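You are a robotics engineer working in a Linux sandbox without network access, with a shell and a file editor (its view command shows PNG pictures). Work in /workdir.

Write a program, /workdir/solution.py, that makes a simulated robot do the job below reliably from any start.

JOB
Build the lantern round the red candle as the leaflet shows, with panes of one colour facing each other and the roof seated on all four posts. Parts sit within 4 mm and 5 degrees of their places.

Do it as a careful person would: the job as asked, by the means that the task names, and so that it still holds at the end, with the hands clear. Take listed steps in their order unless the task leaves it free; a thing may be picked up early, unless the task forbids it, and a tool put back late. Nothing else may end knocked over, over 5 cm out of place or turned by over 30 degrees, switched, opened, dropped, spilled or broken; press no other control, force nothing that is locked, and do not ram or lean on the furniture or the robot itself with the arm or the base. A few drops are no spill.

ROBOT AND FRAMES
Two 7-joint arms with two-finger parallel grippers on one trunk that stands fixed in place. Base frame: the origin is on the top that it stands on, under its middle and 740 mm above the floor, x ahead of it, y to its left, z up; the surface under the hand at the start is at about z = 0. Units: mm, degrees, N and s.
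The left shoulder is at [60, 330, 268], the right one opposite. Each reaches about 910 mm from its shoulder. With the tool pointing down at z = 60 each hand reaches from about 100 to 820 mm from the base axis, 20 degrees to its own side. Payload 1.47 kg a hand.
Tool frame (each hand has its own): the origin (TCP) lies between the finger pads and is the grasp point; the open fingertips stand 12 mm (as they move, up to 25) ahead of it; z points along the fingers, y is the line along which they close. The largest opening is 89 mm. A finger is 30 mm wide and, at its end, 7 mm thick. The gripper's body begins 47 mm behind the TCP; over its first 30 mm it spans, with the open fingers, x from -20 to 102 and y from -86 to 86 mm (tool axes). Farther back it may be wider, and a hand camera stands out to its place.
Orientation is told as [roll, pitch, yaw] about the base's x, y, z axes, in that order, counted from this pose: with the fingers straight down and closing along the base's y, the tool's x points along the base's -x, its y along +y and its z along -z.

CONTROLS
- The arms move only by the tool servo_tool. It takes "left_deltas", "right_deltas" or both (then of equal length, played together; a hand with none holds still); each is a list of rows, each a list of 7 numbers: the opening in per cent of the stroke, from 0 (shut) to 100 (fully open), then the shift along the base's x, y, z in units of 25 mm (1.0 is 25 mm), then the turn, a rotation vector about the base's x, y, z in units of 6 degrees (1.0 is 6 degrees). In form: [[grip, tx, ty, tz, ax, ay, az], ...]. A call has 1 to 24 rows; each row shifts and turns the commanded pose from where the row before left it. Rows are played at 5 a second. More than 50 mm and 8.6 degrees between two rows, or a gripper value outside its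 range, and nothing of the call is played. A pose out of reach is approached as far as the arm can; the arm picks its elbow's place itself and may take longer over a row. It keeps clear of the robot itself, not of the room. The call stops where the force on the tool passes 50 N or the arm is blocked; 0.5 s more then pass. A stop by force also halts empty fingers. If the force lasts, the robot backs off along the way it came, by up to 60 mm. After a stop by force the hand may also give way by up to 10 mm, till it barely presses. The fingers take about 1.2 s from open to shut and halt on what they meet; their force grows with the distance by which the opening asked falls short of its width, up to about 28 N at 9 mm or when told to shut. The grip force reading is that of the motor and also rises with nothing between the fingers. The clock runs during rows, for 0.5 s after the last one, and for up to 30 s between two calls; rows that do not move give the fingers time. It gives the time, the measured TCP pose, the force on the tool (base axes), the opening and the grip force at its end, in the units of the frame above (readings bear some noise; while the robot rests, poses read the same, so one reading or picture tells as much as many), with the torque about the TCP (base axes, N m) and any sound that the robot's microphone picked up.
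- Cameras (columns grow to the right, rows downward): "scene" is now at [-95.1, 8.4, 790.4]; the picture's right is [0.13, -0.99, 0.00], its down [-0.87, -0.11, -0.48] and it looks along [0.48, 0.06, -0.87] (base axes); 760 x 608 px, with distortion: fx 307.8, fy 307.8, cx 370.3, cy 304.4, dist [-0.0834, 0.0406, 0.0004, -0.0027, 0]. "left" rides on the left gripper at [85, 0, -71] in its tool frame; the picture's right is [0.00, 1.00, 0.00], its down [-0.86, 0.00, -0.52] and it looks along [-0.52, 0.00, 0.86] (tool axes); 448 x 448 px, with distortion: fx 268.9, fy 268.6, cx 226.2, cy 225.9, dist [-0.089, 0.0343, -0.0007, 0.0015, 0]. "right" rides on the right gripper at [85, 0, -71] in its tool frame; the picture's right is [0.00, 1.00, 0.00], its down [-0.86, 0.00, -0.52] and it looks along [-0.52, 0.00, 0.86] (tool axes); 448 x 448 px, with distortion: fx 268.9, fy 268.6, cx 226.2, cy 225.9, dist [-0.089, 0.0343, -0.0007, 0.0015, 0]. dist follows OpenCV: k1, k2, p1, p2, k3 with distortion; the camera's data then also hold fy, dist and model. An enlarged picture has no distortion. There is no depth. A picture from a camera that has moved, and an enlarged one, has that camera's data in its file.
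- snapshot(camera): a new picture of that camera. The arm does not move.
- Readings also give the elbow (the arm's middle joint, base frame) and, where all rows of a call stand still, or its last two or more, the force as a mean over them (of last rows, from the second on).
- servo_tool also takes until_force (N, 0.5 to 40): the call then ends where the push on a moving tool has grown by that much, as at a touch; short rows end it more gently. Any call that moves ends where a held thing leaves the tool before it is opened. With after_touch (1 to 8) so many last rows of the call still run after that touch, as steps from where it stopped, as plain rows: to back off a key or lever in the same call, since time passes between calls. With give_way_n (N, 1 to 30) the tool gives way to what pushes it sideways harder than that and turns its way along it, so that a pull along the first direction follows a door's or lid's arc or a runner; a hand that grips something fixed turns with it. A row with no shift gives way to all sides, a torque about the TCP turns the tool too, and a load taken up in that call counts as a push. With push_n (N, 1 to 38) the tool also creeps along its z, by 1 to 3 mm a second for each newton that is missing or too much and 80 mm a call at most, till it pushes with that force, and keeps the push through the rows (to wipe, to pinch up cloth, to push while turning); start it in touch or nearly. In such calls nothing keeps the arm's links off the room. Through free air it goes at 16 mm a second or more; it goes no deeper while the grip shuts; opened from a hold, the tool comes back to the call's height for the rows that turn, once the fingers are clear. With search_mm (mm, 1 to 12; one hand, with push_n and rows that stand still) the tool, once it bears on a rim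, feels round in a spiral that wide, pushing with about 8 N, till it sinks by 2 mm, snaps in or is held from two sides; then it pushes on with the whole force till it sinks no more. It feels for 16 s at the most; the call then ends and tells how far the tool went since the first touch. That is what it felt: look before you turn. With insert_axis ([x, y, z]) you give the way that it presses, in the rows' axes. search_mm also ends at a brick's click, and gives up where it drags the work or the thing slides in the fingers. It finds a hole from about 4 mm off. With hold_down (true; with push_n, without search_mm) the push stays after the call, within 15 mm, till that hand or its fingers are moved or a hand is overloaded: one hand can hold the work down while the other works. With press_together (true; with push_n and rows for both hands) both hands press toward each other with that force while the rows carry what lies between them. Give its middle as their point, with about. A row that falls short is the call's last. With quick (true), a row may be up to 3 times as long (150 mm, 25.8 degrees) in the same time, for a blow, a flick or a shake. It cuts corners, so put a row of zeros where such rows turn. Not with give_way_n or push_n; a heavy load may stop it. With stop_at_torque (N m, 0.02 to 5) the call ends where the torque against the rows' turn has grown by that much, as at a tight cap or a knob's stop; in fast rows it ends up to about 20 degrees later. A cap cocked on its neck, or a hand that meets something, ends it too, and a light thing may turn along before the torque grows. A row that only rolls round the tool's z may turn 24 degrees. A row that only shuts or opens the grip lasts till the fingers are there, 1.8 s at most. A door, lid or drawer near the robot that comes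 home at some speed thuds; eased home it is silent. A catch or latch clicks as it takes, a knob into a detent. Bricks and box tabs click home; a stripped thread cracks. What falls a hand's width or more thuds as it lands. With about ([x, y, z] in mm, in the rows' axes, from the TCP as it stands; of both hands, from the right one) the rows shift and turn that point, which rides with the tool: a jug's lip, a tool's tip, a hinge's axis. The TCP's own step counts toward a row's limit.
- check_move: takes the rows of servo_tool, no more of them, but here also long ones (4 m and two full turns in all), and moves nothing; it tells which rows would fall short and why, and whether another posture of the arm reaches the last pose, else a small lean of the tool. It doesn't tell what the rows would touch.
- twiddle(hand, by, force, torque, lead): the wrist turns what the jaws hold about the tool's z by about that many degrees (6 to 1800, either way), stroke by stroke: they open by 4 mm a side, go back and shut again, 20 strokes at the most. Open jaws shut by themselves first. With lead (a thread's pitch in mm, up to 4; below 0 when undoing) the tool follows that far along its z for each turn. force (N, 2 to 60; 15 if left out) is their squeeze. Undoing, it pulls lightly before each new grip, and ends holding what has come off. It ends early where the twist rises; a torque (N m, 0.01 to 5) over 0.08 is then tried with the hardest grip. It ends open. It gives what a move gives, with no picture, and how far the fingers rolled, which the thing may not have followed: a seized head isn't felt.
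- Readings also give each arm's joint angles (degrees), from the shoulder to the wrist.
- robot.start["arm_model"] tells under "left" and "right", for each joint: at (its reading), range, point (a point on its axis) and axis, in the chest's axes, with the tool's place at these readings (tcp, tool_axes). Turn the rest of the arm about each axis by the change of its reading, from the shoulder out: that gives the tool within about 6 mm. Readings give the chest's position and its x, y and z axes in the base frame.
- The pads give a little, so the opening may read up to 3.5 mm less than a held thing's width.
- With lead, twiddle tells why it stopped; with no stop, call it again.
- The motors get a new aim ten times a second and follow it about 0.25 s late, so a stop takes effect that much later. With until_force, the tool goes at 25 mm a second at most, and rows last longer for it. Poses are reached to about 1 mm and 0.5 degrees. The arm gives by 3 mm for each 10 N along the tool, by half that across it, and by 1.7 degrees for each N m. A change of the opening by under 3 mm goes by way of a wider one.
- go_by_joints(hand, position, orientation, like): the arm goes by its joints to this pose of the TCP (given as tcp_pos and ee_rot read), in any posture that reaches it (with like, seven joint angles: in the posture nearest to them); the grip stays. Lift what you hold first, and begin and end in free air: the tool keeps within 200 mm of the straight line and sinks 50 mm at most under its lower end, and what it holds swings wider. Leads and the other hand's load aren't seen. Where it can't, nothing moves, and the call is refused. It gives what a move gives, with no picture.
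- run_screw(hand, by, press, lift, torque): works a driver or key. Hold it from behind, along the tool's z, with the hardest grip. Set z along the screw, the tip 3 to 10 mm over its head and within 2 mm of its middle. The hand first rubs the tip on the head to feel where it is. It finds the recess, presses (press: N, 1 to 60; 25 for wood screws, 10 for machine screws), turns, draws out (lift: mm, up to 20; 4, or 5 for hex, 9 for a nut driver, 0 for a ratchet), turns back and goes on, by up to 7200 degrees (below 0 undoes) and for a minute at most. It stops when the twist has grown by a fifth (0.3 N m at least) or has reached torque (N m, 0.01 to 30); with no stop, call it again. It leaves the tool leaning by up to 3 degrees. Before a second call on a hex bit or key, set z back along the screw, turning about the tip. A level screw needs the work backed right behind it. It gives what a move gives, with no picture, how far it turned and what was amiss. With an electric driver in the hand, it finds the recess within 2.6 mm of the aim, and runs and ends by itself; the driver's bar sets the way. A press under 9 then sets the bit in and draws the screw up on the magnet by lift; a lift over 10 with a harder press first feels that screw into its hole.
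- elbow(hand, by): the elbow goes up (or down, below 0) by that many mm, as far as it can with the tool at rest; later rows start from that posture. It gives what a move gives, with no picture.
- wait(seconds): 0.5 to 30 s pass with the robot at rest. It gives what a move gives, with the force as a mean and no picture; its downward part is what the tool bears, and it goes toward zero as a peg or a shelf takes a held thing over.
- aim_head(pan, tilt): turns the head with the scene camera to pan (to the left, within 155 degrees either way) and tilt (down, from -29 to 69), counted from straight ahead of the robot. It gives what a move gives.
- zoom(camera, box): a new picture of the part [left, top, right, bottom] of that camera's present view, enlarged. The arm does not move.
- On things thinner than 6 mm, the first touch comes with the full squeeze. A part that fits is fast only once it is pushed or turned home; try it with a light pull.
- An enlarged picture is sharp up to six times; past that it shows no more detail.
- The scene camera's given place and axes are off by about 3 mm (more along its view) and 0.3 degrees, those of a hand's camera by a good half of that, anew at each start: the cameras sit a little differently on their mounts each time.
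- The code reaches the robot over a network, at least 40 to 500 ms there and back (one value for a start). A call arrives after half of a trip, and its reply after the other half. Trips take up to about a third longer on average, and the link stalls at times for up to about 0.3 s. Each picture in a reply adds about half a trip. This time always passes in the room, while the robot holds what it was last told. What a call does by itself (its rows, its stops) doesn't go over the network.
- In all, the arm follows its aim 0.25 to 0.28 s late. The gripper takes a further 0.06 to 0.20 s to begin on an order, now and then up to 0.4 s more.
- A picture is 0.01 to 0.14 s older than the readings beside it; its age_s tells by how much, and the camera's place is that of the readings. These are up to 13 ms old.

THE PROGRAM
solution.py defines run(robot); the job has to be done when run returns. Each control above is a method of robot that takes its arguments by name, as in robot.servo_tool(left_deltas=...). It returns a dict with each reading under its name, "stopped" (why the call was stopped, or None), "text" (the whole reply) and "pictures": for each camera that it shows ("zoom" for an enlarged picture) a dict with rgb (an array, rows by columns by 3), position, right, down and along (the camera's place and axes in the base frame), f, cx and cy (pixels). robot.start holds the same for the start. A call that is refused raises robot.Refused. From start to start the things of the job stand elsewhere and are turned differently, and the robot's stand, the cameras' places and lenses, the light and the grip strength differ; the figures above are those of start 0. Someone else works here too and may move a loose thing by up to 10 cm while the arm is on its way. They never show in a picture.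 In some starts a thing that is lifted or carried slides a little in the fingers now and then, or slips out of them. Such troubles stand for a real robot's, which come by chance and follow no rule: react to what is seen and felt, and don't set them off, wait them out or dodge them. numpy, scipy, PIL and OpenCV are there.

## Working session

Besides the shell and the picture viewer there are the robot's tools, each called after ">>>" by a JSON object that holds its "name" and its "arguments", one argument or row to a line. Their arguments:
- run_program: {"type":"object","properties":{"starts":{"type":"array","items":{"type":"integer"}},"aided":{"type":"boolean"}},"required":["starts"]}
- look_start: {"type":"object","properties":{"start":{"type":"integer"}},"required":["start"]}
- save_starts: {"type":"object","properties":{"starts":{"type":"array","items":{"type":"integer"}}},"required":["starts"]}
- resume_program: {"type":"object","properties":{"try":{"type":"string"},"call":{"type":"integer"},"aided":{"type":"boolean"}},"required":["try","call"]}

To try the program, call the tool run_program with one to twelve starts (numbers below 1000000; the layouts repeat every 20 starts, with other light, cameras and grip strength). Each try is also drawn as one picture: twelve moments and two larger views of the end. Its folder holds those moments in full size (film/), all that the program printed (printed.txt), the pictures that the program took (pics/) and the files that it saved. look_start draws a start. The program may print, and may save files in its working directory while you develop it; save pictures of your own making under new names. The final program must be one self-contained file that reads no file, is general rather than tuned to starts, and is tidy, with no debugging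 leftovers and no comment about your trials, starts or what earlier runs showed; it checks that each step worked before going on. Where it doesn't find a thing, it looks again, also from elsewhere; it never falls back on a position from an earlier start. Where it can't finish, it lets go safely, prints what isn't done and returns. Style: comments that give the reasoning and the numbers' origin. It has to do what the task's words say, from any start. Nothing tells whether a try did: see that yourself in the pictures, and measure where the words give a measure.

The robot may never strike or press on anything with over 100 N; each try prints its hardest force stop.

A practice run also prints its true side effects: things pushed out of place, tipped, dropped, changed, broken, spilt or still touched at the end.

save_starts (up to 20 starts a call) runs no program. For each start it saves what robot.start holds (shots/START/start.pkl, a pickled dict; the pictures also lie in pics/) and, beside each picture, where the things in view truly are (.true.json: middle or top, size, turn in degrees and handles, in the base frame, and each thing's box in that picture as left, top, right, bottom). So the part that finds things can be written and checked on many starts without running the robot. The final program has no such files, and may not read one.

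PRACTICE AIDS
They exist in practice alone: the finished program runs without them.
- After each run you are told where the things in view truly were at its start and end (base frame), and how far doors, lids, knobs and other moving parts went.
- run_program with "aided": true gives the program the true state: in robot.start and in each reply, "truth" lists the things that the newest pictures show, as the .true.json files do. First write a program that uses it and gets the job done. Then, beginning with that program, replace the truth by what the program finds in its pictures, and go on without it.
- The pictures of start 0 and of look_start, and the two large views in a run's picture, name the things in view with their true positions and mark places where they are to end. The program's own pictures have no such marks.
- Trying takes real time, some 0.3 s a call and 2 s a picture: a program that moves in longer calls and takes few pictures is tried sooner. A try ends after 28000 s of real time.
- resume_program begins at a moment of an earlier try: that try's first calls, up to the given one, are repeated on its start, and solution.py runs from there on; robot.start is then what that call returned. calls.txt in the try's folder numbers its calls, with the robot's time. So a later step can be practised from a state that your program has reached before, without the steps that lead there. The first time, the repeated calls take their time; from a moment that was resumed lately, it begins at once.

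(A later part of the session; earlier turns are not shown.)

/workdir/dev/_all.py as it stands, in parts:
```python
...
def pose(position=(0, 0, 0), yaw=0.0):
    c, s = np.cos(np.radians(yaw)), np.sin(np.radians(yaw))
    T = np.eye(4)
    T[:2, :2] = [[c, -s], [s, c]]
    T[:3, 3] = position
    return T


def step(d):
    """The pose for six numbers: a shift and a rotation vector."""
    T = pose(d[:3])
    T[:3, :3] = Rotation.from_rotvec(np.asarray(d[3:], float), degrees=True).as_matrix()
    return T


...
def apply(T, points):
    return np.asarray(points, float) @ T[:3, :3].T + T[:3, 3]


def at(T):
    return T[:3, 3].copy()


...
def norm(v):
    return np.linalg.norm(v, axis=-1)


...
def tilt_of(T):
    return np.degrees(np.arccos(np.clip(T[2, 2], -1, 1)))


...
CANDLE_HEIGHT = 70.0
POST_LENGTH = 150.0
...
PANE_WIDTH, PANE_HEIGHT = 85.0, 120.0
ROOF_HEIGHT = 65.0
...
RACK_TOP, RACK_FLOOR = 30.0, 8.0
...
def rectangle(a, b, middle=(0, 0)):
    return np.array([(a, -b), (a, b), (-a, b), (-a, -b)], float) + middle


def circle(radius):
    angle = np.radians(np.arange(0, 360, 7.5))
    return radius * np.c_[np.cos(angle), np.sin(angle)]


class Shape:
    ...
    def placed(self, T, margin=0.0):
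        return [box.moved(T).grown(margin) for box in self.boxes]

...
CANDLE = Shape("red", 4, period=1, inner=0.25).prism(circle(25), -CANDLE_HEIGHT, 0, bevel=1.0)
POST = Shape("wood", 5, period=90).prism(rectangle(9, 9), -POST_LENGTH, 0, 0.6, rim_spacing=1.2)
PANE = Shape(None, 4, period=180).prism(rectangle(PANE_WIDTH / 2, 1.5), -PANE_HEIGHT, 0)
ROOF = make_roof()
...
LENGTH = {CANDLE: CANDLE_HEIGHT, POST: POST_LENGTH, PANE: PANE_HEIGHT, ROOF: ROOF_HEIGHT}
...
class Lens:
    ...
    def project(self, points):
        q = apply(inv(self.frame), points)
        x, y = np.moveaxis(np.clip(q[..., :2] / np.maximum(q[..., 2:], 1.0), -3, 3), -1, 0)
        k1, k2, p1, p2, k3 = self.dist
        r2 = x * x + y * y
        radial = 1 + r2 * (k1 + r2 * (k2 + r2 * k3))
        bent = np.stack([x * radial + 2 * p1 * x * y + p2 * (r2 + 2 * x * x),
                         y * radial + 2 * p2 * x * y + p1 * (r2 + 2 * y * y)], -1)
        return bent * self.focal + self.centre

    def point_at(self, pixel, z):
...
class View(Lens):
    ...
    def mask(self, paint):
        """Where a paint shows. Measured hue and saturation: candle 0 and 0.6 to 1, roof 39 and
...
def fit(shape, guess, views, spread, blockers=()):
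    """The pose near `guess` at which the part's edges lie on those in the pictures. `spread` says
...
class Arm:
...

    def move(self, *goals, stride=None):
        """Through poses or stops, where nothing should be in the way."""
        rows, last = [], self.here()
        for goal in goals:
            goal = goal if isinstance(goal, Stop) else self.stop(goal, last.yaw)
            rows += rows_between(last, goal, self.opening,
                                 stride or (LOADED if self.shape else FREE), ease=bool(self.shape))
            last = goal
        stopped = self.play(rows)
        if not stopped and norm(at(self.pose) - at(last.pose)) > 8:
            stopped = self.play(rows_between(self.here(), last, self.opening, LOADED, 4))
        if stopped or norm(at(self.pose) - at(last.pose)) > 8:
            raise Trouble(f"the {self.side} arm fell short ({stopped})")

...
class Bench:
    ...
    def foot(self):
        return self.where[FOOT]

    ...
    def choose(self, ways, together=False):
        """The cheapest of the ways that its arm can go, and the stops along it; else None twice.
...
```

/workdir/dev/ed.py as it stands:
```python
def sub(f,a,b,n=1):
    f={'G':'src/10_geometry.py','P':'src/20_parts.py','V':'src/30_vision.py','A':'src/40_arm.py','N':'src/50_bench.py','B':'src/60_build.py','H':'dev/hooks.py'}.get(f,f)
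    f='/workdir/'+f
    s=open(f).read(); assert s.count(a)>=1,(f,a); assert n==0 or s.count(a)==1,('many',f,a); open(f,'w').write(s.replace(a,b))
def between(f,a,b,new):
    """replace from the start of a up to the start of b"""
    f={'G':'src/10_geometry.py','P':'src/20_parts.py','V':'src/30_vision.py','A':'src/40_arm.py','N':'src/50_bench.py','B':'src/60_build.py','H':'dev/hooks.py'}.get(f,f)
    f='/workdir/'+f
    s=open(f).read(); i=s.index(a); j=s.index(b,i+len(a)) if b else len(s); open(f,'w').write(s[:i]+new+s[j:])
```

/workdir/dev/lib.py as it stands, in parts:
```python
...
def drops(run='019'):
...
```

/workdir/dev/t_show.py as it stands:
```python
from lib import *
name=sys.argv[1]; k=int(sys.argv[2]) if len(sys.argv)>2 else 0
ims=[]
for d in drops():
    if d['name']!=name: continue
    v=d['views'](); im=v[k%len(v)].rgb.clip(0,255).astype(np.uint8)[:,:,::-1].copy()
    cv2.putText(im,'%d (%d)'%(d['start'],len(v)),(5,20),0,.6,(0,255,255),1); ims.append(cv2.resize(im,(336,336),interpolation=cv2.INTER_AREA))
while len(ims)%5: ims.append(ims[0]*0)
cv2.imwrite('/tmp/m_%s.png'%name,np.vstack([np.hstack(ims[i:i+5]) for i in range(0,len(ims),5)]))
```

```bash
cd /workdir && grep -n -B6 -A12 "REAL SLIP" runs/019_start*/log.txt | cut -c1-260 | head -80; grep -n -i "left the tool" runs/019_start2/calls.txt | head; tail -5 runs/019_start2/calls.txt | cut -c1-300
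```

```text
runs/019_start2/log.txt-57-[ 85   102]   plan right cost 284 [(array([ 463., -298.,  207.]), -175, 'tilt 0'), (array([ 463., -298.,  122.]), -175, 'tilt 0'), (array([435., -41., 138.]), -174, 'tilt 0')]
runs/019_start2/log.txt-58-[ 88   106]   fit refresh pane block s0.87 n164 d [ 0.4   0.06  0.   -0.   -0.    0.01] at [ 456.3 -231.7    0. ] 95.4
runs/019_start2/log.txt-59-[ 90   107]   fit refresh pane block s0.91 n164 d [-0.2  -0.33  0.   -0.   -0.    0.04] at [ 456.6 -231.9    0. ] 95.4
runs/019_start2/log.txt-60-[ 91   110]   feel grasp False lowest 103.72 off [ 0.02  0.31 -1.1 ] F [ 0.1 -0.4  0.3]
runs/019_start2/log.txt-61-[ 92   112]   feel grasp False lowest 97.32 off [-0.98  0.01 -0.5 ] F [ 0.3  0.3 -0.2]
runs/019_start2/log.txt-62-[ 94   116]   SLIP at [ 462.5 -297.5  154.1] w 0.0
runs/019_start2/log.txt:63:[ 94   116] REAL SLIP
runs/019_start2/log.txt-64-[ 94   116] >> back_off
runs/019_start2/log.txt-65-[ 95   117] STOP stopped in row 1 (right hand): the held thing left the tool; the commanded pose is now the measured one
runs/019_start2/log.txt-66-[ 95   117]   SHORT [ 462.6 -297.5  153.9] [ 462.5 -297.5  210. ] "t: 117.1\nleft_tcp_pos: [329.7, 449.3, 389.3]\nleft_ee_rot: [-0.1, 0.1, -90.0]\nleft_contact_force: [0.4, 0.2, 0.4]\nleft_wrist_torque: [0.03, -0.05, -0.01]\nleft_gri
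runs/019_start2/log.txt-67-  ~~~~~^^^^^^^^^^^^^
runs/019_start2/log.txt-68-  File "solution.py", line 1933, in _run0
runs/019_start2/log.txt-69-    b.back_off()
runs/019_start2/log.txt-70-    ~~~~~~~~~~^^
runs/019_start2/log.txt-71-  File "solution.py", line 1869, in g
runs/019_start2/log.txt-72-    r = f(s, *a, **k)
runs/019_start2/log.txt-73-  File "solution.py", line 1765, in back_off
runs/019_start2/log.txt-74-    arm.shift_to(at(at_height(arm.pose, self.cruise(arm))), stride=10)
runs/019_start2/log.txt-75-    ~~~~~~~~~~~~^^^^^^^^^^^^^^^^^^^^^^^^^^^^^^^^^^^^^^^^^^^^^^^^^^^^^^
91 110.5 s servo_tool
92 111.9 s servo_tool
93 113.8 s servo_tool
94 116.3 s servo_tool
95 117.1 s servo_tool
```

```bash
cd /workdir/dev && python3 - <<'E'
from lib import *
for d in drops():
    tr=d['truth']
    print(d['start'],d['name'],d['near'].round(), type(tr), len(tr) if tr else None)
d=next(drops())
import pprint; pprint.pprint(d['truth'][:4])
E
```

```text
0 post [277. 239. 310.] <class 'list'> 12
0 pane [ 425. -215.  252.] <class 'list'> 14
0 candle [520. 364. 182.] <class 'list'> 16
0 roof [ 182. -215.  218.] <class 'list'> 13
2 post [370. 230. 293.] <class 'list'> 13
3 post [416. 288. 321.] <class 'list'> 13
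3 pane [ 443. -168.  299.] <class 'list'> 14
3 candle [269. 160. 215.] <class 'list'> 12
3 roof [275.  56. 250.] <class 'list'> 13
5 post [440. 154. 279.] <class 'list'> 15
5 pane [ 434. -269.  298.] <class 'list'> 15
5 candle [256. 238. 166.] <class 'list'> 13
5 roof [225. -64. 249.] <class 'list'> 13
6 post [410. 168. 318.] <class 'list'> 15
6 pane [ 388. -352.  289.] <class 'list'> 14
6 candle [190. 124. 205.] <class 'list'> 13
6 roof [ 214. -218.  187.] <class 'list'> 14
8 post [431. 158. 318.] <class 'list'> 15
8 pane [ 437. -348.  278.] <class 'list'> 14
8 candle [384. -65. 247.] <class 'list'> 15
8 roof [ 171. -174.  202.] <class 'list'> 13
9 post [289. 206. 296.] <class 'list'> 15
9 pane [ 375. -273.  238.] <class 'list'> 16
9 candle [224.  63. 248.] <class 'list'> 13
9 roof [ 184. -188.  230.] <class 'list'> 16
10 post [398. 321. 253.] <class 'list'> 13
10 pane [413. -47. 299.] <class 'list'> 15
10 candle [430. 137. 215.] <class 'list'> 14
10 roof [ 297. -137.  178.] <class 'list'> 14
11 post [375. 213. 289.] <class 'list'> 14
11 pane [ 442. -263.  300.] <class 'list'> 14
11 candle [212.  28. 221.] <class 'list'> 13
11 roof [ 215. -161.  250.] <class 'list'> 13
12 post [377. 103. 318.] <class 'list'> 14
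12 pane [ 400. -344.  282.] <class 'list'> 14
12 candle [192.  18. 194.] <class 'list'> 13
12 roof [ 223. -146.  216.] <class 'list'> 14
[{'centre': [403.0, 62.0, 12.0],
  'foot_top_z': [0.0, 24.0],
  'name': 'lantern foot',
  'size': [132.0, 132.0, 24.0],
  'tilt': 0,
  'yaw': 44.0},
 {'centre': [526.0, 364.0, 40.0],
  'foot_top_z': [0.0, 79.0],
  'name': 'pillar candle',
  'size': [50.0, 50.0, 79.0],
  'tilt': 0,
  'yaw': -100.0},
 {'centre': [361.0, 383.0, 83.0],
  'foot_top_z': [8.0, 158.0],
  'name': 'grooved post',
  'size': [18.0, 18.0, 150.0],
  'tilt': 0,
  'yaw': 60.0},
 {'centre': [333.0, 336.0, 83.0],
  'foot_top_z': [8.0, 158.0],
  'name': 'grooved post',
  'size': [18.0, 18.0, 150.0],
  'tilt': 0,
  'yaw': 150.0}]
```

```bash
cd /workdir && cat > /tmp/e1.py <<'E'
import sys; sys.path.insert(0,'/workdir/dev')
from ed import *
sub('A','''        if not stopped and norm(at(self.pose) - at(last.pose)) > 8:
''','''        if stopped and "left the tool" in stopped and not again:
            # Late word of a slip that the opening has already told.
            return self.move(*goals, stride=stride, again=True)
        if not stopped and norm(at(self.pose) - at(last.pose)) > 8:
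''')
sub('A','def move(self, *goals, stride=None):','def move(self, *goals, stride=None, again=False):')
E
python3 /tmp/e1.py && cd dev && python3 t_show.py pane 0 && python3 t_show.py post 0 && python3 -c "import cv2; print(cv2.__version__)"
```

```text
4.12.0
```

View /tmp/m_pane.png

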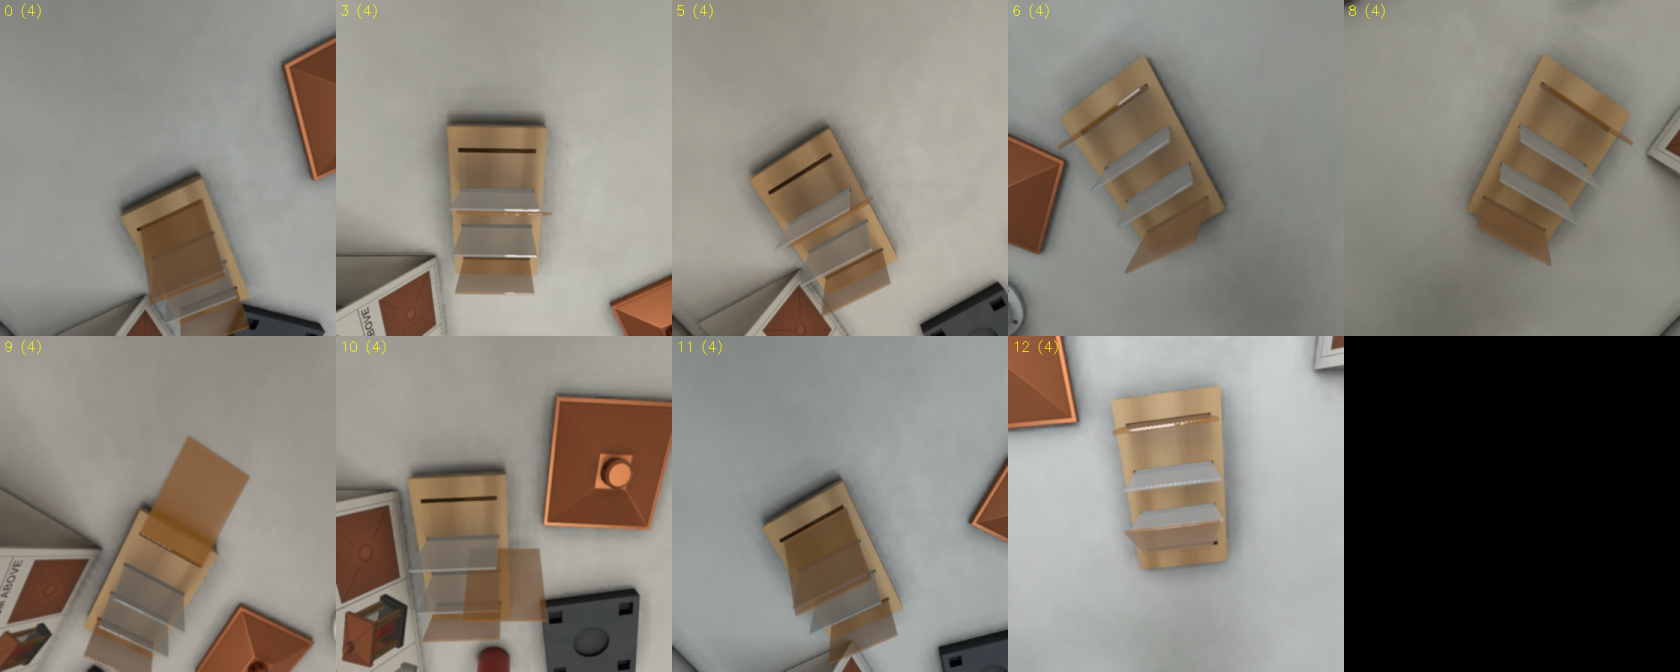

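```bash
cd /workdir && cat > src/35_stray.py <<'E'

# ----------------------------------------------------------------------------------------------
# A part that has fallen may lie in any pose. Each has one rectangle that its outline follows
# closely enough to try a great many poses against the edges that nothing else accounts for.
# ----------------------------------------------------------------------------------------------

SECTIONS = {shape: np.array([[a, 0, 0], [a, 0, -LENGTH[shape]], [-a, 0, -LENGTH[shape]], [-a, 0, 0]])
            for shape, a in ((CANDLE, 25.0), (POST, 10.0), (PANE, PANE_WIDTH / 2))}
SECTIONS[ROOF] = np.c_[rectangle(66, 66), [-58] * 4]


class Clues:
    """The edges in a view, sorted by direction and by whether known things account for them."""

    BINS = 8

    def __init__(self, view, shape, things):
        self.view, self.section = view, SECTIONS[shape]
        self.scale = view.focal[0] / view.frame[2, 3]          # pixels a millimetre, at the table
        slopes = np.array([cv2.Sobel(np.log(view.rgb + 20), cv2.CV_32F, *d) for d in ((1, 0), (0, 1))])
        strongest = np.hypot(*slopes).argmax(2)[None, ..., None]
        across, down = np.take_along_axis(slopes, strongest, 3)[..., 0]
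        edges = cv2.Canny(np.int16(1000 * across), np.int16(1000 * down), 50, 110, L2gradient=True)
        rows, columns = np.nonzero(edges)
        pixels, bins = np.c_[columns, rows], self.bin(np.stack([-down, across], -1)[rows, columns])
        points = np.vstack([apply(T, other.samples[:, :3] + d * other.samples[:, 3:6])
                            for d in (0, 1) for other, T in things])
        known, ahead = np.split(view.project(points), 2)
        known = self.distances(known, self.bin(ahead - known))
        fresh = known[bins, rows, columns] > 3.5
        self.fresh = self.distances(pixels[fresh], bins[fresh])
        self.any = self.distances(pixels, bins)
        self.paint = view.mask(shape.paint) if shape.paint else None
        self.field = None

    def bin(self, direction):
        return np.arctan2(direction[..., 1], direction[..., 0]).__mul__(self.BINS / np.pi) \
            .round().astype(int) % self.BINS

    def distances(self, pixels, bins):
        """For each direction, how far (mm) each pixel is from one of these with about that one."""
        marks = np.ones((self.BINS, *self.view.size[::-1]), np.uint8)
        columns, rows = np.round(pixels).astype(int).clip(0, self.view.size - 1).T
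        for spill in (-1, 0, 1):
            marks[(bins + spill) % self.BINS, rows, columns] = 0
        return np.array([cv2.distanceTransform(m, cv2.DIST_L2, 3) for m in marks]) / self.scale

    def focus(self, width):
        """Sets how near (mm) an edge has to be. Where edges are dense, one counts for less."""
        field = np.maximum(1 / (1 + (self.fresh / width) ** 2), 0.4 / (1 + (self.any / width) ** 2))
        self.field = field - 0.7 * np.array([cv2.blur(f, (61, 61)) for f in field])
        self.field[:, [0, -1]] = self.field[:, :, [0, -1]] = 0

    def scores(self, corners):
        """For the corners of many sections, how well each lies on edges and on its paint."""
        pixels = np.float32(self.view.project(corners))
        total, count = 0, 0

        def cell(p):
            return tuple((p + 0.5).astype(int).clip(0, self.view.size - 1).T[::-1])

        for i in range(4):
            a, side = pixels[:, i - 1], pixels[:, i] - pixels[:, i - 1]
            bins, points = self.bin(side), int(norm(self.section[i] - self.section[i - 1]) / 20) + 1
            total += sum(self.field[(bins, *cell(a + side * (k + 0.5) / points))] for k in range(points))
            count += points
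        if self.paint is None:
            return total / count
        inner = (pixels + pixels.mean(1, keepdims=True) / 2) / 1.5
        return total / count - 0.1 * sum(1 - self.paint[cell(inner[:, i])] for i in range(4))


def likely_poses(shape, views, things, middle, starts):
    """(score, pose) for where the part may lie within 220 mm of `middle`, the best first. The
    poses `starts` are tried besides."""
    random = np.random.default_rng(0)
    clues = [Clues(view, shape, things) for view in views]
    centre = SECTIONS[shape].mean(0)
    section = SECTIONS[shape] - centre

    def corners(turns, places):
        return section @ turns.as_matrix().transpose(0, 2, 1) + places[:, None]

    def score(turns, places):
        points = corners(turns, places)
        return np.mean([c.scores(points) for c in clues], 0) + 0.03 * np.minimum(points[..., 2].min(1) + 1, 0)

    def mixed(*values):
        return np.choose(random.integers(len(values), size=count), values)

    # It stands, lies or leans, mostly on a whole edge, on the table or on a block or the foot.
    count = 300_000
    angles = random.uniform(0, 360, (3, count))
    turns = Rotation.from_euler("ZXZ", np.c_[angles[0], mixed(0, 90, angles[1] / 4, angles[1] / 4),
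                                             mixed(0, 0, 90, angles[2])], degrees=True)
    places = np.c_[middle[:2] + random.uniform(-220, 220, (count, 2)), mixed(0, 0, RACK_FLOOR, RACK_TOP)]
    places[:, 2] += 10 * (shape is POST) - corners(turns, 0 * places)[..., 2].min(1)
    best = None
    for width, keep in ((9, 1500), (5, 500), (3, 150), (1.8, 60)):
        for c in clues:
            c.focus(width)
        best = np.argsort(-score(turns, places))[:keep]
        turns, places = turns[best], places[best]
        if len(starts) and keep > 1000:
            turns = Rotation.concatenate([turns, Rotation.from_matrix(np.array(starts)[:, :3, :3])])
            places = np.r_[places, [apply(T, centre) for T in starts]]
        top = score(turns, places)
        for _ in range(int(60000 / keep) + 20):
            size = width * random.choice([0.3, 0.6, 1.2], (len(top), 1))
            change = random.normal(size=(len(top), 6)) * size * (random.random((len(top), 6)) < 0.5)
            tried = Rotation.from_rotvec(change[:, 3:], degrees=True) * turns, places + change[:, :3]
            scores = score(*tried)
            better = scores > top
            turns = Rotation.from_quat(np.where(better[:, None], tried[0].as_quat(), turns.as_quat()))
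            places, top = np.where(better[:, None], tried[1], places), np.maximum(top, scores)
    order = np.argsort(-top)
    return [(top[i], step(np.r_[places[i], turns[i].as_rotvec(degrees=True)]) @ pose(-centre))
            for k, i in enumerate(order) if k == 0 or norm(places[order[:k]] - places[i]).min() > 6]

E
cat > dev/t_find.py <<'E'
from lib import *
import time
names=sys.argv[1].split(','); only=[int(a) for a in sys.argv[2:]]
TN={'post':'grooved post','pane':'pane','candle':'pillar candle','roof':'roof'}
ims=[]
for d in drops():
    if d['name'] not in names or (only and d['start'] not in only): continue
    v=d['views'](); shape=d['shape']; t=time.time()
    c=likely_poses(shape,v,d['things'],d['near'],[])
    t=time.time()-t
    mid=lambda T: shape.corners(T).mean(0) if shape is not ROOF else apply(T,[0,0,-32.5])
    known=[mid(T) for s,T in d['things'] if s is shape]
    tr=[x for x in d['truth'] if TN[d['name']] in x['name'] and 'centre' in x and 'block' not in x['name'] and all(norm(np.array(x['centre'])-k)>8 for k in known)]
    print(d['start'],d['name'],'%.1fs'%t,[(x['centre'],x['tilt']) for x in tr])
    for s,T in c[:3]:
        print('    %.2f'%s,mid(T).round(),'tilt %.0f'%tilt_of(T),'err %.0f'%min([norm(mid(T)-x['centre']) for x in tr]+[999]))
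E
cd dev && python3 t_find.py pane
```

```text
0 pane 14.8s [([428.0, -189.0, 83.0], 26)]
    0.65 [ 430. -188.   84.] tilt 27 err 2
    0.50 [ 435. -142.   79.] tilt 19 err 47
    0.48 [ 427. -212.   34.] tilt 84 err 54
3 pane 19.0s [([441.0, -185.0, 87.0], 18)]
    0.63 [ 441. -187.   88.] tilt 19 err 2
    0.60 [ 441. -184.   77.] tilt 16 err 10
    0.45 [ 461. -238.   27.] tilt 93 err 83
5 pane 14.7s [([433.0, -284.0, 88.0], 14)]
    0.58 [ 434. -284.   89.] tilt 15 err 1
    0.53 [ 434. -279.   71.] tilt 15 err 18
    0.50 [ 454. -319.   89.] tilt 18 err 41
6 pane 16.8s [([379.0, -353.0, 77.0], 11)]
    0.63 [ 378. -353.   80.] tilt 10 err 4
    0.45 [ 399. -353.   36.] tilt 91 err 46
    0.45 [ 371. -374.   81.] tilt 23 err 23
8 pane 23.6s [([439.0, -348.0, 68.0], 1)]
    0.58 [ 439. -346.   74.] tilt 1 err 6
    0.56 [ 439. -348.   88.] tilt 1 err 20
9 pane 15.2s [([377.0, -334.0, 20.0], 108)]
    0.81 [ 379. -332.   21.] tilt 73 err 3
    0.56 [ 379. -330.    5.] tilt 90 err 15
    0.48 [ 397. -348.   13.] tilt 91 err 25
10 pane 13.6s [([412.0, -29.0, 87.0], 18)]
    0.66 [412. -31.  88.] tilt 18 err 2
    0.51 [527. -20.  71.] tilt 68 err 116
    0.50 [463. -97.  77.] tilt 8 err 86
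11 pane 13.1s [([453.0, -280.0, 85.0], 24)]
    0.65 [ 454. -281.   85.] tilt 26 err 1
    0.63 [ 454. -284.   79.] tilt 25 err 8
    0.47 [ 467. -308.   35.] tilt 92 err 59
12 pane 14.3s [([398.0, -317.0, 84.0], 27)]
    0.65 [ 398. -318.   80.] tilt 25 err 4
    0.44 [ 400. -312.   64.] tilt 84 err 21
    0.43 [ 465. -300.   52.] tilt 84 err 76
```

```bash
cd /workdir/dev && (python3 t_find.py post > /tmp/f1.txt & python3 t_find.py candle,roof > /tmp/f2.txt; wait); cat /tmp/f1.txt; grep -A2 -E "candle|roof" /tmp/f2.txt
```

```text
0 post 16.1s [([278.0, 240.0, 83.0], 0)]
    0.53 [276. 236.  86.] tilt 1 err 6
    0.52 [276. 236.  99.] tilt 1 err 17
    0.49 [284. 237.  75.] tilt 0 err 10
2 post 16.3s [([380.0, 164.0, 29.0], 106)]
    0.52 [380. 161.  36.] tilt 74 err 7
    0.44 [380. 163.  17.] tilt 93 err 13
    0.42 [339. 327.  36.] tilt 93 err 169
3 post 13.5s [([415.0, 288.0, 105.0], 0)]
    0.53 [410. 293. 104.] tilt 0 err 7
    0.51 [408. 281. 106.] tilt 0 err 9
    0.49 [409. 281.  98.] tilt 0 err 11
5 post 17.3s [([490.0, 194.0, 31.0], 108)]
    0.49 [491. 195.  35.] tilt 78 err 4
    0.47 [490. 195.  25.] tilt 96 err 7
    0.46 [494. 197.  41.] tilt 75 err 11
6 post 13.3s [([410.0, 167.0, 105.0], 0)]
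    0.54 [407. 171. 108.] tilt 0 err 6
    0.51 [407. 171.  92.] tilt 0 err 14
    0.51 [412. 163. 111.] tilt 1 err 8
8 post 13.7s [([472.0, 377.0, 83.0], 0), ([460.0, 323.0, 83.0], 0), ([447.0, 270.0, 83.0], 0), ([430.0, 158.0, 75.0], 0)]
    0.53 [430. 155.  76.] tilt 3 err 4
    0.51 [438. 158.  75.] tilt 0 err 8
    0.49 [430. 162.  82.] tilt 0 err 8
9 post 15.3s [([364.0, 197.0, 29.0], 106)]
    0.48 [367. 198.  36.] tilt 75 err 8
    0.48 [365. 199.  30.] tilt 82 err 2
    0.45 [277. 249.  15.] tilt 85 err 102
10 post 15.2s [([412.0, 249.0, 27.0], 102)]
    0.59 [410. 247.  37.] tilt 102 err 10
    0.47 [413. 249.  25.] tilt 96 err 2
    0.46 [416. 256.  31.] tilt 81 err 9
11 post 15.8s [([433.0, 182.0, 31.0], 108)]
    0.51 [435. 181.  41.] tilt 72 err 10
    0.51 [436. 186.  34.] tilt 107 err 6
    0.46 [437. 179.  22.] tilt 86 err 10
12 post 15.0s [([332.0, 30.0, 9.0], 90)]
    0.66 [331.  30.  16.] tilt 90 err 7
    0.45 [389. 219.  32.] tilt 81 err 199
    0.42 [343.  82.  21.] tilt 85 err 54
0 candle 15.3s [([540.0, 394.0, 40.0], 0)]
    0.37 [538. 388.  43.] tilt 9 err 7
    0.37 [538. 387.  60.] tilt 28 err 21
--
0 roof 17.1s [([178.0, -214.0, 33.0], 0)]
    0.70 [ 179. -213.   39.] tilt 0 err 6
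3 candle 11.6s [([263.0, 138.0, 40.0], 0)]
    0.41 [268. 137.  62.] tilt 31 err 23
    0.39 [265. 147.  62.] tilt 25 err 24
--
3 roof 15.9s [([296.0, 50.0, 63.0], 32)]
    0.67 [297.  47.  69.] tilt 32 err 7
5 candle 11.7s [([281.0, 331.0, 25.0], 90)]
    0.55 [290. 324.  47.] tilt 91 err 25
    0.55 [274. 328.  45.] tilt 86 err 22
--
5 roof 15.1s [([226.0, -92.0, 44.0], 11)]
    0.69 [226. -93.  49.] tilt 11 err 5
6 candle 12.3s [([191.0, 125.0, 40.0], 0)]
    0.37 [188. 126.  60.] tilt 40 err 20
    0.36 [192. 125.  34.] tilt 8 err 6
--
6 roof 17.0s [([217.0, -219.0, 33.0], 0)]
    0.68 [ 216. -220.   40.] tilt 0 err 7
8 candle 13.1s [([430.0, -91.0, 40.0], 0)]
    0.41 [427. -90.  59.] tilt 35 err 19
    0.38 [429. -90.  37.] tilt 41 err 3
--
8 roof 19.4s [([172.0, -179.0, 33.0], 0)]
    0.72 [ 172. -178.   39.] tilt 1 err 6
9 candle 12.9s [([224.0, 62.0, 40.0], 0)]
    0.37 [225.  63.  56.] tilt 40 err 16
    0.36 [213.  63.  39.] tilt 13 err 11
--
9 roof 17.1s [([181.0, -191.0, 33.0], 0)]
    0.73 [ 183. -191.   39.] tilt 1 err 6
10 candle 13.0s [([430.0, 132.0, 40.0], 0)]
    0.34 [430. 129.  61.] tilt 36 err 21
    0.32 [430. 140.  35.] tilt 5 err 9
--
10 roof 15.9s [([301.0, -142.0, 33.0], 0)]
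    0.70 [ 300. -143.   39.] tilt 0 err 6
11 candle 11.8s [([236.0, 45.0, 40.0], 0)]
    0.38 [236.  43.  53.] tilt 41 err 13
    0.38 [223.  43.  60.] tilt 18 err 24
--
11 roof 16.7s [([215.0, -158.0, 33.0], 0)]
    0.70 [ 215. -160.   38.] tilt 1 err 5
12 candle 16.4s [([193.0, 16.0, 40.0], 0)]
    0.37 [190.  16.  58.] tilt 37 err 19
    0.36 [192.  17.  36.] tilt 7 err 5
--
12 roof 19.6s [([223.0, -147.0, 33.0], 0)]
    0.74 [ 223. -146.   39.] tilt 0 err 6
```

```bash
cd /workdir && cat > src/35_stray.py <<'E'

# ----------------------------------------------------------------------------------------------
# A part that has fallen may lie in any pose. A wire frame of it is tried in a great many against
# the edges that nothing else accounts for.
# ----------------------------------------------------------------------------------------------

def wire(rim, *heights):
    """The corners of a prism, and its edges as pairs of them."""
    n, corners = len(rim), np.array([[*p, z] for z in heights for p in rim], float)
    edges = [(i, i + 1 if (i + 1) % n else i + 1 - n) for i in range(len(corners))]
    return corners, edges + [(i - n, i) for i in range(n, len(corners))]


WIRES = {CANDLE: wire(circle(26)[::6], -CANDLE_HEIGHT, 0),
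         POST: wire(rectangle(9, 9), -POST_LENGTH, 0),
         PANE: wire(rectangle(PANE_WIDTH / 2, 0)[1:3], -PANE_HEIGHT, 0),
         ROOF: wire(rectangle(66, 66), -ROOF_HEIGHT, -52)}


class Clues:
    """The edges in a view, sorted by direction and by whether known things account for them."""

    BINS = 8

    def __init__(self, view, shape, things):
        self.view, (self.corners, edges) = view, WIRES[shape]
        self.edges = sorted({tuple(sorted(edge)) for edge in edges})
        self.scale = view.focal[0] / view.frame[2, 3]          # pixels a millimetre, at the table
        self.paint = view.mask(shape.paint) if shape.paint else None
        self.field = None
        # In the logarithm of the colour, an edge is as strong in shade as in light.
        slopes = np.array([cv2.Sobel(np.log(view.rgb + 20), cv2.CV_32F, *d) for d in ((1, 0), (0, 1))])
        strongest = np.hypot(*slopes).argmax(2)[None, ..., None]
        across, down = np.take_along_axis(slopes, strongest, 3)[..., 0]
        rows, columns = np.nonzero(cv2.Canny(np.int16(1000 * across), np.int16(1000 * down), 50, 110))
        pixels, bins = np.c_[columns, rows], self.bin(np.stack([-down, across], -1)[rows, columns])
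        known, ahead = (view.project(np.vstack([apply(T, s.samples[:, :3] + d * s.samples[:, 3:6])
                                                for s, T in things])) for d in (0, 1))
        fresh = self.distances(known, self.bin(ahead - known))[bins, rows, columns] > 3.5
        self.fresh, self.any = self.distances(pixels[fresh], bins[fresh]), self.distances(pixels, bins)

    def bin(self, direction):
        angle = np.arctan2(direction[:, 1], direction[:, 0])
        return np.round(angle * self.BINS / np.pi).astype(int) % self.BINS

    def cell(self, pixels):
        return tuple(np.int32(pixels + 0.5).clip(0, self.view.size - 1).T[::-1])

    def distances(self, pixels, bins):
        """For each direction, how far (mm) each pixel is from one of these that has about that."""
        marks = np.ones((self.BINS, *self.view.size[::-1]), np.uint8)
        for spill in (-1, 0, 1):
            marks[((bins + spill) % self.BINS, *self.cell(pixels))] = 0
        return np.array([cv2.distanceTransform(m, cv2.DIST_L2, 3) for m in marks]) / self.scale

    def focus(self, width):
        """Sets how near (mm) an edge has to be. Where edges are dense, one counts for less."""
        field = np.maximum(1 / (1 + (self.fresh / width) ** 2), 0.4 / (1 + (self.any / width) ** 2))
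        self.field = field - 0.7 * np.array([cv2.blur(f, (61, 61)) for f in field])
        self.field[:, [0, -1]] = self.field[:, :, [0, -1]] = 0

    def scores(self, corners):
        """How well each of many wire frames lies on edges, and on its paint."""
        pixels = np.float32(self.view.project(corners)).transpose(1, 0, 2).copy()
        found = []
        for i, j in self.edges:
            side, count = pixels[j] - pixels[i], int(norm(self.corners[j] - self.corners[i]) / 25) + 1
            bins = self.bin(side)
            found += [self.field[(bins, *self.cell(pixels[i] + side * (k + 0.5) / count))]
                      for k in range(count)]
        bare = 0 if self.paint is None else np.mean(
            [1 - self.paint[self.cell(p)] for p in 0.7 * pixels + 0.3 * pixels.mean(0)], 0)
        return np.mean(found, 0) - 0.3 * bare


def likely_poses(shape, views, things, middle):
    """(score, pose) for where the part may lie within 220 mm of `middle`, the best first."""
    random = np.random.default_rng(0)
    clues = [Clues(view, shape, things) for view in views]
    centre = WIRES[shape][0].mean(0)

    def corners(turns, places):
        return (WIRES[shape][0] - centre) @ turns.as_matrix().transpose(0, 2, 1) + places[:, None]

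    def score(turns, places):
        points = corners(turns, places)
        sunk = np.maximum(-1 - points[..., 2].min(1), 0)
        return np.mean([c.scores(points) for c in clues], 0) - 0.03 * sunk

    def mixed(*values):
        return np.choose(random.integers(len(values), size=count), values)

    # It stands, lies or leans, mostly on a whole edge: on the table, in a hole, or on a block.
    count = 1_600_000 // len(WIRES[shape][0])
    yaw, lean, roll = random.uniform(0, 360, (3, count))
    turns = Rotation.from_euler("ZXZ", np.c_[yaw, mixed(0, 90, lean / 4, lean / (2 if shape is ROOF else 4)),
                                             mixed(0, 0, 90, roll)], degrees=True)
    places = np.c_[middle[:2] + random.uniform(-220, 220, (count, 2)), mixed(0, 0, RACK_FLOOR, RACK_TOP)]
    places[:, 2] -= corners(turns, 0 * places)[..., 2].min(1)
    # The best go on by random steps, as long as these better them.
    for width, keep, rounds in ((9, 1500, 40), (5, 500, 80), (3, 150, 150), (1.8, 60, 200)):
        for c in clues:
            c.focus(width)
        top = np.concatenate([score(turns[i:i + 20000], places[i:i + 20000])
                              for i in range(0, len(places), 20000)])
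        best = np.argsort(-top)[:keep]
        turns, places, top = turns[best], places[best], top[best]
        for _ in range(rounds):
            change = random.normal(size=(keep, 6)) * (random.random((keep, 6)) < 0.5)
            change *= width * random.choice([0.3, 0.6, 1.2], (keep, 1))
            tried = Rotation.from_rotvec(change[:, 3:], degrees=True) * turns, places + change[:, :3]
            scores = score(*tried)
            better = (scores > top)[:, None]
            turns = Rotation.from_quat(np.where(better, tried[0].as_quat(), turns.as_quat()))
            places, top = np.where(better, tried[1], places), np.maximum(top, scores)
    order = np.argsort(-top)
    return [(top[i], step(np.r_[places[i], turns[i].as_rotvec(degrees=True)]) @ pose(-centre))
            for k, i in enumerate(order) if norm(places[order[:k]] - places[i]).min(initial=9) > 6]

E
cat > /tmp/e2.py <<'E'
import sys; sys.path.insert(0,'/workdir/dev')
from ed import *
sub('V','''        x, y = np.moveaxis(np.clip(q[..., :2] / np.maximum(q[..., 2:], 1.0), -3, 3), -1, 0)
        k1, k2, p1, p2, k3 = self.dist
        r2 = x * x + y * y
        radial = 1 + r2 * (k1 + r2 * (k2 + r2 * k3))
        bent = np.stack([x * radial + 2 * p1 * x * y + p2 * (r2 + 2 * x * x),
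                         y * radial + 2 * p2 * x * y + p1 * (r2 + 2 * y * y)], -1)
        return bent * self.focal + self.centre
''','''        flat = np.clip(q[..., :2] / np.maximum(q[..., 2:], 1.0), -3, 3)
        if self.dist.any():
            (x, y), (k1, k2, p1, p2, k3) = np.moveaxis(flat, -1, 0), self.dist
            r2 = x * x + y * y
            radial = 1 + r2 * (k1 + r2 * (k2 + r2 * k3))
            flat = np.stack([x * radial + 2 * p1 * x * y + p2 * (r2 + 2 * x * x),
                             y * radial + 2 * p2 * x * y + p1 * (r2 + 2 * y * y)], -1)
        return flat * self.focal + self.centre
''')
E
python3 /tmp/e2.py
cat > dev/t_find.py <<'E'
from lib import *
import time
names=sys.argv[1].split(','); only=[int(a) for a in sys.argv[2:]]
TN={'post':'grooved post','pane':'pane','candle':'pillar candle','roof':'roof'}
for d in drops():
    if d['name'] not in names or (only and d['start'] not in only): continue
    v=d['views'](); shape=d['shape']; t=time.time()
    c=likely_poses(shape,v,d['things'],d['near'])
    t=time.time()-t
    mid=lambda T: apply(T,[0,0,-LENGTH[shape]/2+4.5*(shape is CANDLE)])
    known=[mid(T) for s,T in d['things'] if s is shape]
    tr=[x for x in d['truth'] if TN[d['name']] in x['name'] and 'centre' in x and 'block' not in x['name'] and all(norm(np.array(x['centre'])-k)>8 for k in known)]
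    print(d['start'],d['name'],'%.1fs'%t,[(x['centre'],x['tilt']) for x in tr])
    err=lambda T:min([norm(mid(T)-x['centre']) for x in tr]+[999])
    for s,T in c[:4]:
        bl=[box for o,U in d['things'] if o is not PANE for box in o.placed(U,-0.5)]
        f=fit(shape,T,v,(2,2,2,2,2,{POST:8,CANDLE:0}.get(shape,2)),bl)
        print('    %.2f'%s,mid(T).round(),'tilt %.0f'%tilt_of(T),'err %.0f'%err(T),'| fit %.2f n%d'%(f.support,f.count),'tilt %.0f err %.1f'%(tilt_of(f.pose),err(f.pose)))
E
cd dev && (python3 t_find.py post,pane > /tmp/f1.txt & sleep 2; python3 t_find.py candle,roof > /tmp/f2.txt; wait); cat /tmp/f1.txt; grep -A2 -E "candle|roof" /tmp/f2.txt | grep -v '^--'
```

```text
0 post 16.9s [([278.0, 240.0, 83.0], 0)]
    0.47 [278. 241.  85.] tilt 1 err 2 | fit 0.86 n448 tilt 0 err 0.3
    0.47 [279. 241.  74.] tilt 0 err 9 | fit 0.86 n448 tilt 0 err 0.4
    0.38 [286. 236.  84.] tilt 7 err 9 | fit 0.84 n448 tilt 1 err 1.3
0 pane 6.9s [([428.0, -189.0, 83.0], 26)]
    0.61 [ 430. -189.   84.] tilt 27 err 2 | fit 0.78 n527 tilt 26 err 1.9
    0.45 [ 420. -169.   32.] tilt 84 err 55 | fit 0.33 n445 tilt 83 err 58.9
    0.44 [ 441. -213.   33.] tilt 92 err 57 | fit 0.29 n531 tilt 90 err 60.1
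    0.44 [ 426. -212.   36.] tilt 94 err 53 | fit 0.47 n506 tilt 90 err 61.8
2 post 11.4s [([380.0, 164.0, 29.0], 106)]
    0.38 [381. 161.  22.] tilt 95 err 8 | fit 0.62 n570 tilt 99 err 7.7
    0.38 [378. 178.  31.] tilt 73 err 15 | fit 0.50 n667 tilt 74 err 9.9
    0.35 [381. 161.  43.] tilt 68 err 14 | fit 0.55 n720 tilt 66 err 8.2
    0.34 [378. 183.  14.] tilt 94 err 24 | fit 0.45 n388 tilt 96 err 14.2
3 post 13.4s [([415.0, 288.0, 105.0], 0)]
    0.46 [415. 286. 106.] tilt 0 err 2 | fit 0.79 n720 tilt 0 err 1.4
    0.40 [415. 286.  79.] tilt 0 err 26 | fit 0.61 n585 tilt 0 err 26.6
    0.39 [419. 288.  89.] tilt 0 err 16 | fit 0.52 n481 tilt 0 err 11.4
3 pane 7.5s [([441.0, -185.0, 87.0], 18)]
    0.58 [ 441. -187.   88.] tilt 19 err 3 | fit 0.73 n481 tilt 18 err 2.2
    0.57 [ 441. -185.   75.] tilt 17 err 12 | fit 0.70 n454 tilt 18 err 9.9
    0.47 [ 441. -189.   94.] tilt 17 err 8 | fit 0.73 n481 tilt 18 err 2.2
    0.44 [ 445. -208.   73.] tilt 7 err 27 | fit 0.42 n397 tilt 7 err 31.0
5 post 11.2s [([490.0, 194.0, 31.0], 108)]
    0.45 [491. 195.  30.] tilt 107 err 1 | fit 0.84 n690 tilt 108 err 1.7
    0.37 [496. 199.  48.] tilt 74 err 18 | fit 0.41 n690 tilt 73 err 20.1
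    0.37 [488. 201.  12.] tilt 91 err 21 | fit 0.52 n318 tilt 90 err 20.8
    0.37 [495. 198.  40.] tilt 82 err 11 | fit 0.85 n690 tilt 72 err 1.6
5 pane 9.4s [([433.0, -284.0, 88.0], 14)]
    0.58 [ 434. -283.   86.] tilt 15 err 3 | fit 0.70 n624 tilt 14 err 1.0
    0.50 [ 433. -280.   72.] tilt 14 err 17 | fit 0.65 n520 tilt 14 err 14.8
    0.50 [ 434. -282.   78.] tilt 13 err 10 | fit 0.66 n526 tilt 14 err 12.9
    0.46 [ 454. -319.   87.] tilt 17 err 41 | fit 0.37 n541 tilt 17 err 39.7
6 post 14.6s [([410.0, 167.0, 105.0], 0)]
    0.48 [410. 166. 105.] tilt 0 err 1 | fit 0.84 n540 tilt 0 err 0.9
    0.48 [410. 166.  95.] tilt 0 err 11 | fit 0.70 n509 tilt 0 err 12.4
    0.47 [410. 166. 111.] tilt 1 err 6 | fit 0.84 n540 tilt 0 err 0.9
    0.43 [410. 166.  76.] tilt 0 err 29 | fit 0.71 n502 tilt 0 err 27.9
6 pane 13.5s [([379.0, -353.0, 77.0], 11)]
    0.57 [ 378. -353.   82.] tilt 11 err 5 | fit 0.79 n450 tilt 11 err 0.9
    0.50 [ 376. -354.   90.] tilt 10 err 14 | fit 0.57 n490 tilt 11 err 8.2
    0.44 [ 390. -244.   73.] tilt 26 err 109 | fit 0.48 n479 tilt 26 err 110.1
    0.43 [ 454. -296.   40.] tilt 90 err 101 | fit 0.26 n580 tilt 83 err 109.6
8 post 8.4s [([472.0, 377.0, 83.0], 0), ([460.0, 323.0, 83.0], 0), ([447.0, 270.0, 83.0], 0), ([430.0, 158.0, 75.0], 0)]
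    0.50 [430. 158.  77.] tilt 0 err 2 | fit 0.97 n540 tilt 0 err 0.9
    0.32 [447. 269.  80.] tilt 1 err 3 | fit 0.79 n449 tilt 0 err 0.5
    0.29 [446. 256.  21.] tilt 89 err 64 | fit 0.48 n202 tilt 85 err 70.0
    0.29 [436. 259.  19.] tilt 92 err 66 | fit 0.46 n358 tilt 91 err 62.0
8 pane 6.9s [([439.0, -348.0, 68.0], 1)]
    0.56 [ 439. -347.   75.] tilt 1 err 7 | fit 0.82 n476 tilt 1 err 1.1
    0.53 [ 440. -349.   88.] tilt 1 err 20 | fit 0.60 n524 tilt 1 err 17.3
    0.52 [ 439. -348.   94.] tilt 0 err 26 | fit 0.50 n624 tilt 1 err 23.3
    0.44 [ 422. -348.   86.] tilt 90 err 25 | fit 0.48 n602 tilt 90 err 25.2
9 post 11.5s [([364.0, 197.0, 29.0], 106)]
    0.44 [365. 198.  30.] tilt 76 err 2 | fit 0.84 n690 tilt 74 err 1.4
    0.39 [368. 198.  21.] tilt 93 err 9 | fit 0.66 n582 tilt 99 err 6.9
    0.35 [366. 205.  17.] tilt 93 err 14 | fit 0.54 n387 tilt 90 err 19.5
    0.32 [353. 199.  22.] tilt 83 err 14 | fit 0.52 n369 tilt 83 err 14.2
9 pane 9.5s [([377.0, -334.0, 20.0], 108)]
    0.78 [ 379. -333.   21.] tilt 74 err 2 | fit 0.86 n624 tilt 72 err 1.8
    0.54 [ 378. -330.    4.] tilt 90 err 16 | fit 0.45 n355 tilt 88 err 16.3
    0.54 [ 380. -330.   11.] tilt 84 err 10 | fit 0.73 n620 tilt 74 err 2.7
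10 post 15.7s [([412.0, 249.0, 27.0], 102)]
    0.38 [410. 253.  32.] tilt 78 err 6 | fit 0.86 n690 tilt 77 err 0.2
    0.38 [411. 248.  23.] tilt 101 err 5 | fit 0.86 n690 tilt 102 err 0.3
    0.35 [417. 254.  30.] tilt 96 err 8 | fit 0.86 n690 tilt 102 err 0.3
    0.34 [415. 252.  18.] tilt 94 err 10 | fit 0.46 n414 tilt 90 err 13.3
10 pane 11.5s [([412.0, -29.0, 87.0], 18)]
    0.60 [412. -30.  88.] tilt 18 err 2 | fit 0.86 n562 tilt 18 err 0.5
    0.49 [464. -97.  78.] tilt 7 err 87 | fit 0.45 n388 tilt 8 err 87.1
    0.45 [476. -61.  25.] tilt 90 err 95 | fit 0.50 n203 tilt 89 err 98.2
    0.44 [453.  -6.  87.] tilt 91 err 47 | fit 0.37 n580 tilt 90 err 50.7
11 post 10.0s [([433.0, 182.0, 31.0], 108)]
    0.49 [434. 181.  33.] tilt 74 err 3 | fit 0.76 n690 tilt 72 err 1.5
    0.38 [434. 181.  45.] tilt 60 err 14 | fit 0.51 n675 tilt 63 err 13.1
    0.36 [410. 195.  39.] tilt 106 err 28 | fit 0.48 n690 tilt 107 err 24.2
    0.36 [435. 180.  13.] tilt 92 err 18 | fit 0.61 n331 tilt 91 err 21.8
11 pane 16.6s [([453.0, -280.0, 85.0], 24)]
    0.64 [ 454. -281.   85.] tilt 26 err 1 | fit 0.91 n624 tilt 25 err 1.1
    0.57 [ 453. -284.   78.] tilt 25 err 8 | fit 0.91 n624 tilt 25 err 1.2
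    0.45 [ 452. -306.   36.] tilt 87 err 56 | fit 0.47 n478 tilt 83 err 60.9
    0.44 [ 466. -306.   31.] tilt 86 err 62 | fit 0.38 n349 tilt 83 err 69.1
12 post 16.5s [([332.0, 30.0, 9.0], 90)]
    0.44 [332.  30.  11.] tilt 90 err 2 | fit 0.93 n660 tilt 90 err 0.8
    0.38 [331.  29.  24.] tilt 91 err 15 | fit 0.92 n660 tilt 90 err 1.1
    0.36 [327.  18.  11.] tilt 90 err 13 | fit 0.63 n660 tilt 90 err 4.4
    0.31 [348.  78.  21.] tilt 82 err 52 | fit 0.43 n547 tilt 82 err 53.9
12 pane 15.5s [([398.0, -317.0, 84.0], 27)]
    0.59 [ 399. -318.   80.] tilt 25 err 4 | fit 0.81 n562 tilt 26 err 1.6
    0.45 [ 386. -298.   33.] tilt 92 err 56 | fit 0.31 n491 tilt 91 err 55.0
    0.44 [ 412. -295.   35.] tilt 87 err 55 | fit 0.36 n377 tilt 84 err 55.4
    0.43 [ 467. -300.   57.] tilt 85 err 76 | fit 0.24 n565 tilt 85 err 67.6
0 candle 17.6s [([540.0, 394.0, 40.0], 0)]
    0.39 [541. 394.  39.] tilt 0 err 2 | fit 0.88 n419 tilt 0 err 1.1
0 roof 10.1s [([178.0, -214.0, 33.0], 0)]
    0.51 [ 179. -213.   34.] tilt 1 err 2 | fit 0.86 n948 tilt 0 err 1.3
3 candle 10.3s [([263.0, 138.0, 40.0], 0)]
    0.38 [264. 137.  41.] tilt 1 err 2 | fit 0.91 n420 tilt 0 err 1.0
3 roof 11.0s [([296.0, 50.0, 63.0], 32)]
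    0.50 [297.  49.  62.] tilt 32 err 2 | fit 0.78 n1109 tilt 32 err 1.1
    0.44 [297.  47.  59.] tilt 25 err 5 | fit 0.78 n1109 tilt 32 err 1.1
5 candle 11.5s [([281.0, 331.0, 25.0], 90)]
    0.40 [280. 322.  25.] tilt 90 err 9 | fit 0.85 n429 tilt 91 err 8.9
    0.36 [283. 329.  39.] tilt 85 err 14 | fit 0.84 n429 tilt 89 err 1.2
5 roof 13.1s [([226.0, -92.0, 44.0], 11)]
    0.53 [227. -91.  44.] tilt 10 err 1 | fit 0.84 n1077 tilt 11 err 1.1
    0.49 [224. -94.  56.] tilt 12 err 12 | fit 0.85 n1077 tilt 11 err 1.1
6 candle 12.0s [([191.0, 125.0, 40.0], 0)]
    0.38 [191. 123.  40.] tilt 1 err 2 | fit 0.87 n420 tilt 0 err 1.3
6 roof 15.4s [([217.0, -219.0, 33.0], 0)]
    0.55 [ 216. -220.   33.] tilt 0 err 2 | fit 0.83 n1149 tilt 0 err 1.7
    0.50 [ 216. -220.   46.] tilt 0 err 13 | fit 0.47 n1114 tilt 4 err 6.3
8 candle 9.1s [([430.0, -91.0, 40.0], 0)]
    0.36 [430. -90.  42.] tilt 1 err 2 | fit 0.92 n419 tilt 0 err 1.1
8 roof 11.1s [([172.0, -179.0, 33.0], 0)]
    0.57 [ 172. -178.   33.] tilt 1 err 1 | fit 0.80 n1149 tilt 0 err 1.4
    0.51 [ 172. -177.   46.] tilt 1 err 13 | fit 0.51 n1109 tilt 4 err 5.5
9 candle 8.2s [([224.0, 62.0, 40.0], 0)]
    0.35 [226.  62.  42.] tilt 1 err 3 | fit 0.90 n420 tilt 0 err 1.9
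9 roof 13.0s [([181.0, -191.0, 33.0], 0)]
    0.60 [ 183. -191.   33.] tilt 1 err 2 | fit 0.81 n950 tilt 0 err 2.1
10 candle 11.6s [([430.0, 132.0, 40.0], 0)]
    0.38 [430. 132.  41.] tilt 1 err 1 | fit 0.89 n420 tilt 0 err 0.9
10 roof 17.3s [([301.0, -142.0, 33.0], 0)]
    0.51 [ 300. -143.   35.] tilt 0 err 2 | fit 0.85 n1005 tilt 0 err 0.9
    0.47 [ 306. -144.   45.] tilt 2 err 13 | fit 0.85 n1005 tilt 0 err 0.9
11 candle 10.7s [([236.0, 45.0, 40.0], 0)]
    0.36 [236.  43.  40.] tilt 1 err 2 | fit 0.88 n419 tilt 0 err 1.2
11 roof 12.1s [([215.0, -158.0, 33.0], 0)]
    0.58 [ 215. -159.   33.] tilt 1 err 1 | fit 0.82 n1149 tilt 0 err 1.2
    0.50 [ 213. -154.   39.] tilt 4 err 7 | fit 0.82 n1149 tilt 0 err 1.2
12 candle 16.2s [([193.0, 16.0, 40.0], 0)]
    0.41 [193.  17.  41.] tilt 1 err 1 | fit 0.90 n420 tilt 0 err 1.3
12 roof 19.1s [([223.0, -147.0, 33.0], 0)]
    0.60 [ 223. -146.   33.] tilt 1 err 1 | fit 0.87 n1040 tilt 0 err 1.0
    0.56 [ 223. -146.   -6.] tilt 179 err 39 | fit 0.77 n756 tilt 179 err 37.4
```

```bash
cd /workdir/dev && python3 - <<'E'
from lib import *
ims=[]
for d in drops():
    if d['name']=='candle' and d['start'] in (5,3):
        for v in d['views']():
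            c=[x['centre'] for x in d['truth'] if x['name']=='pillar candle'][0]
            p=v.project(np.array(c)); im=v.rgb.clip(0,255).astype(np.uint8)[:,:,::-1]
            ims.append(cv2.resize(cv2.getRectSubPix(np.ascontiguousarray(im),(120,120),tuple(map(float,p))),(360,360),interpolation=cv2.INTER_CUBIC))
cv2.imwrite('/tmp/m.png',np.vstack([np.hstack(ims[:4]),np.hstack(ims[4:8])]))
E
```

```text
(no output)
```

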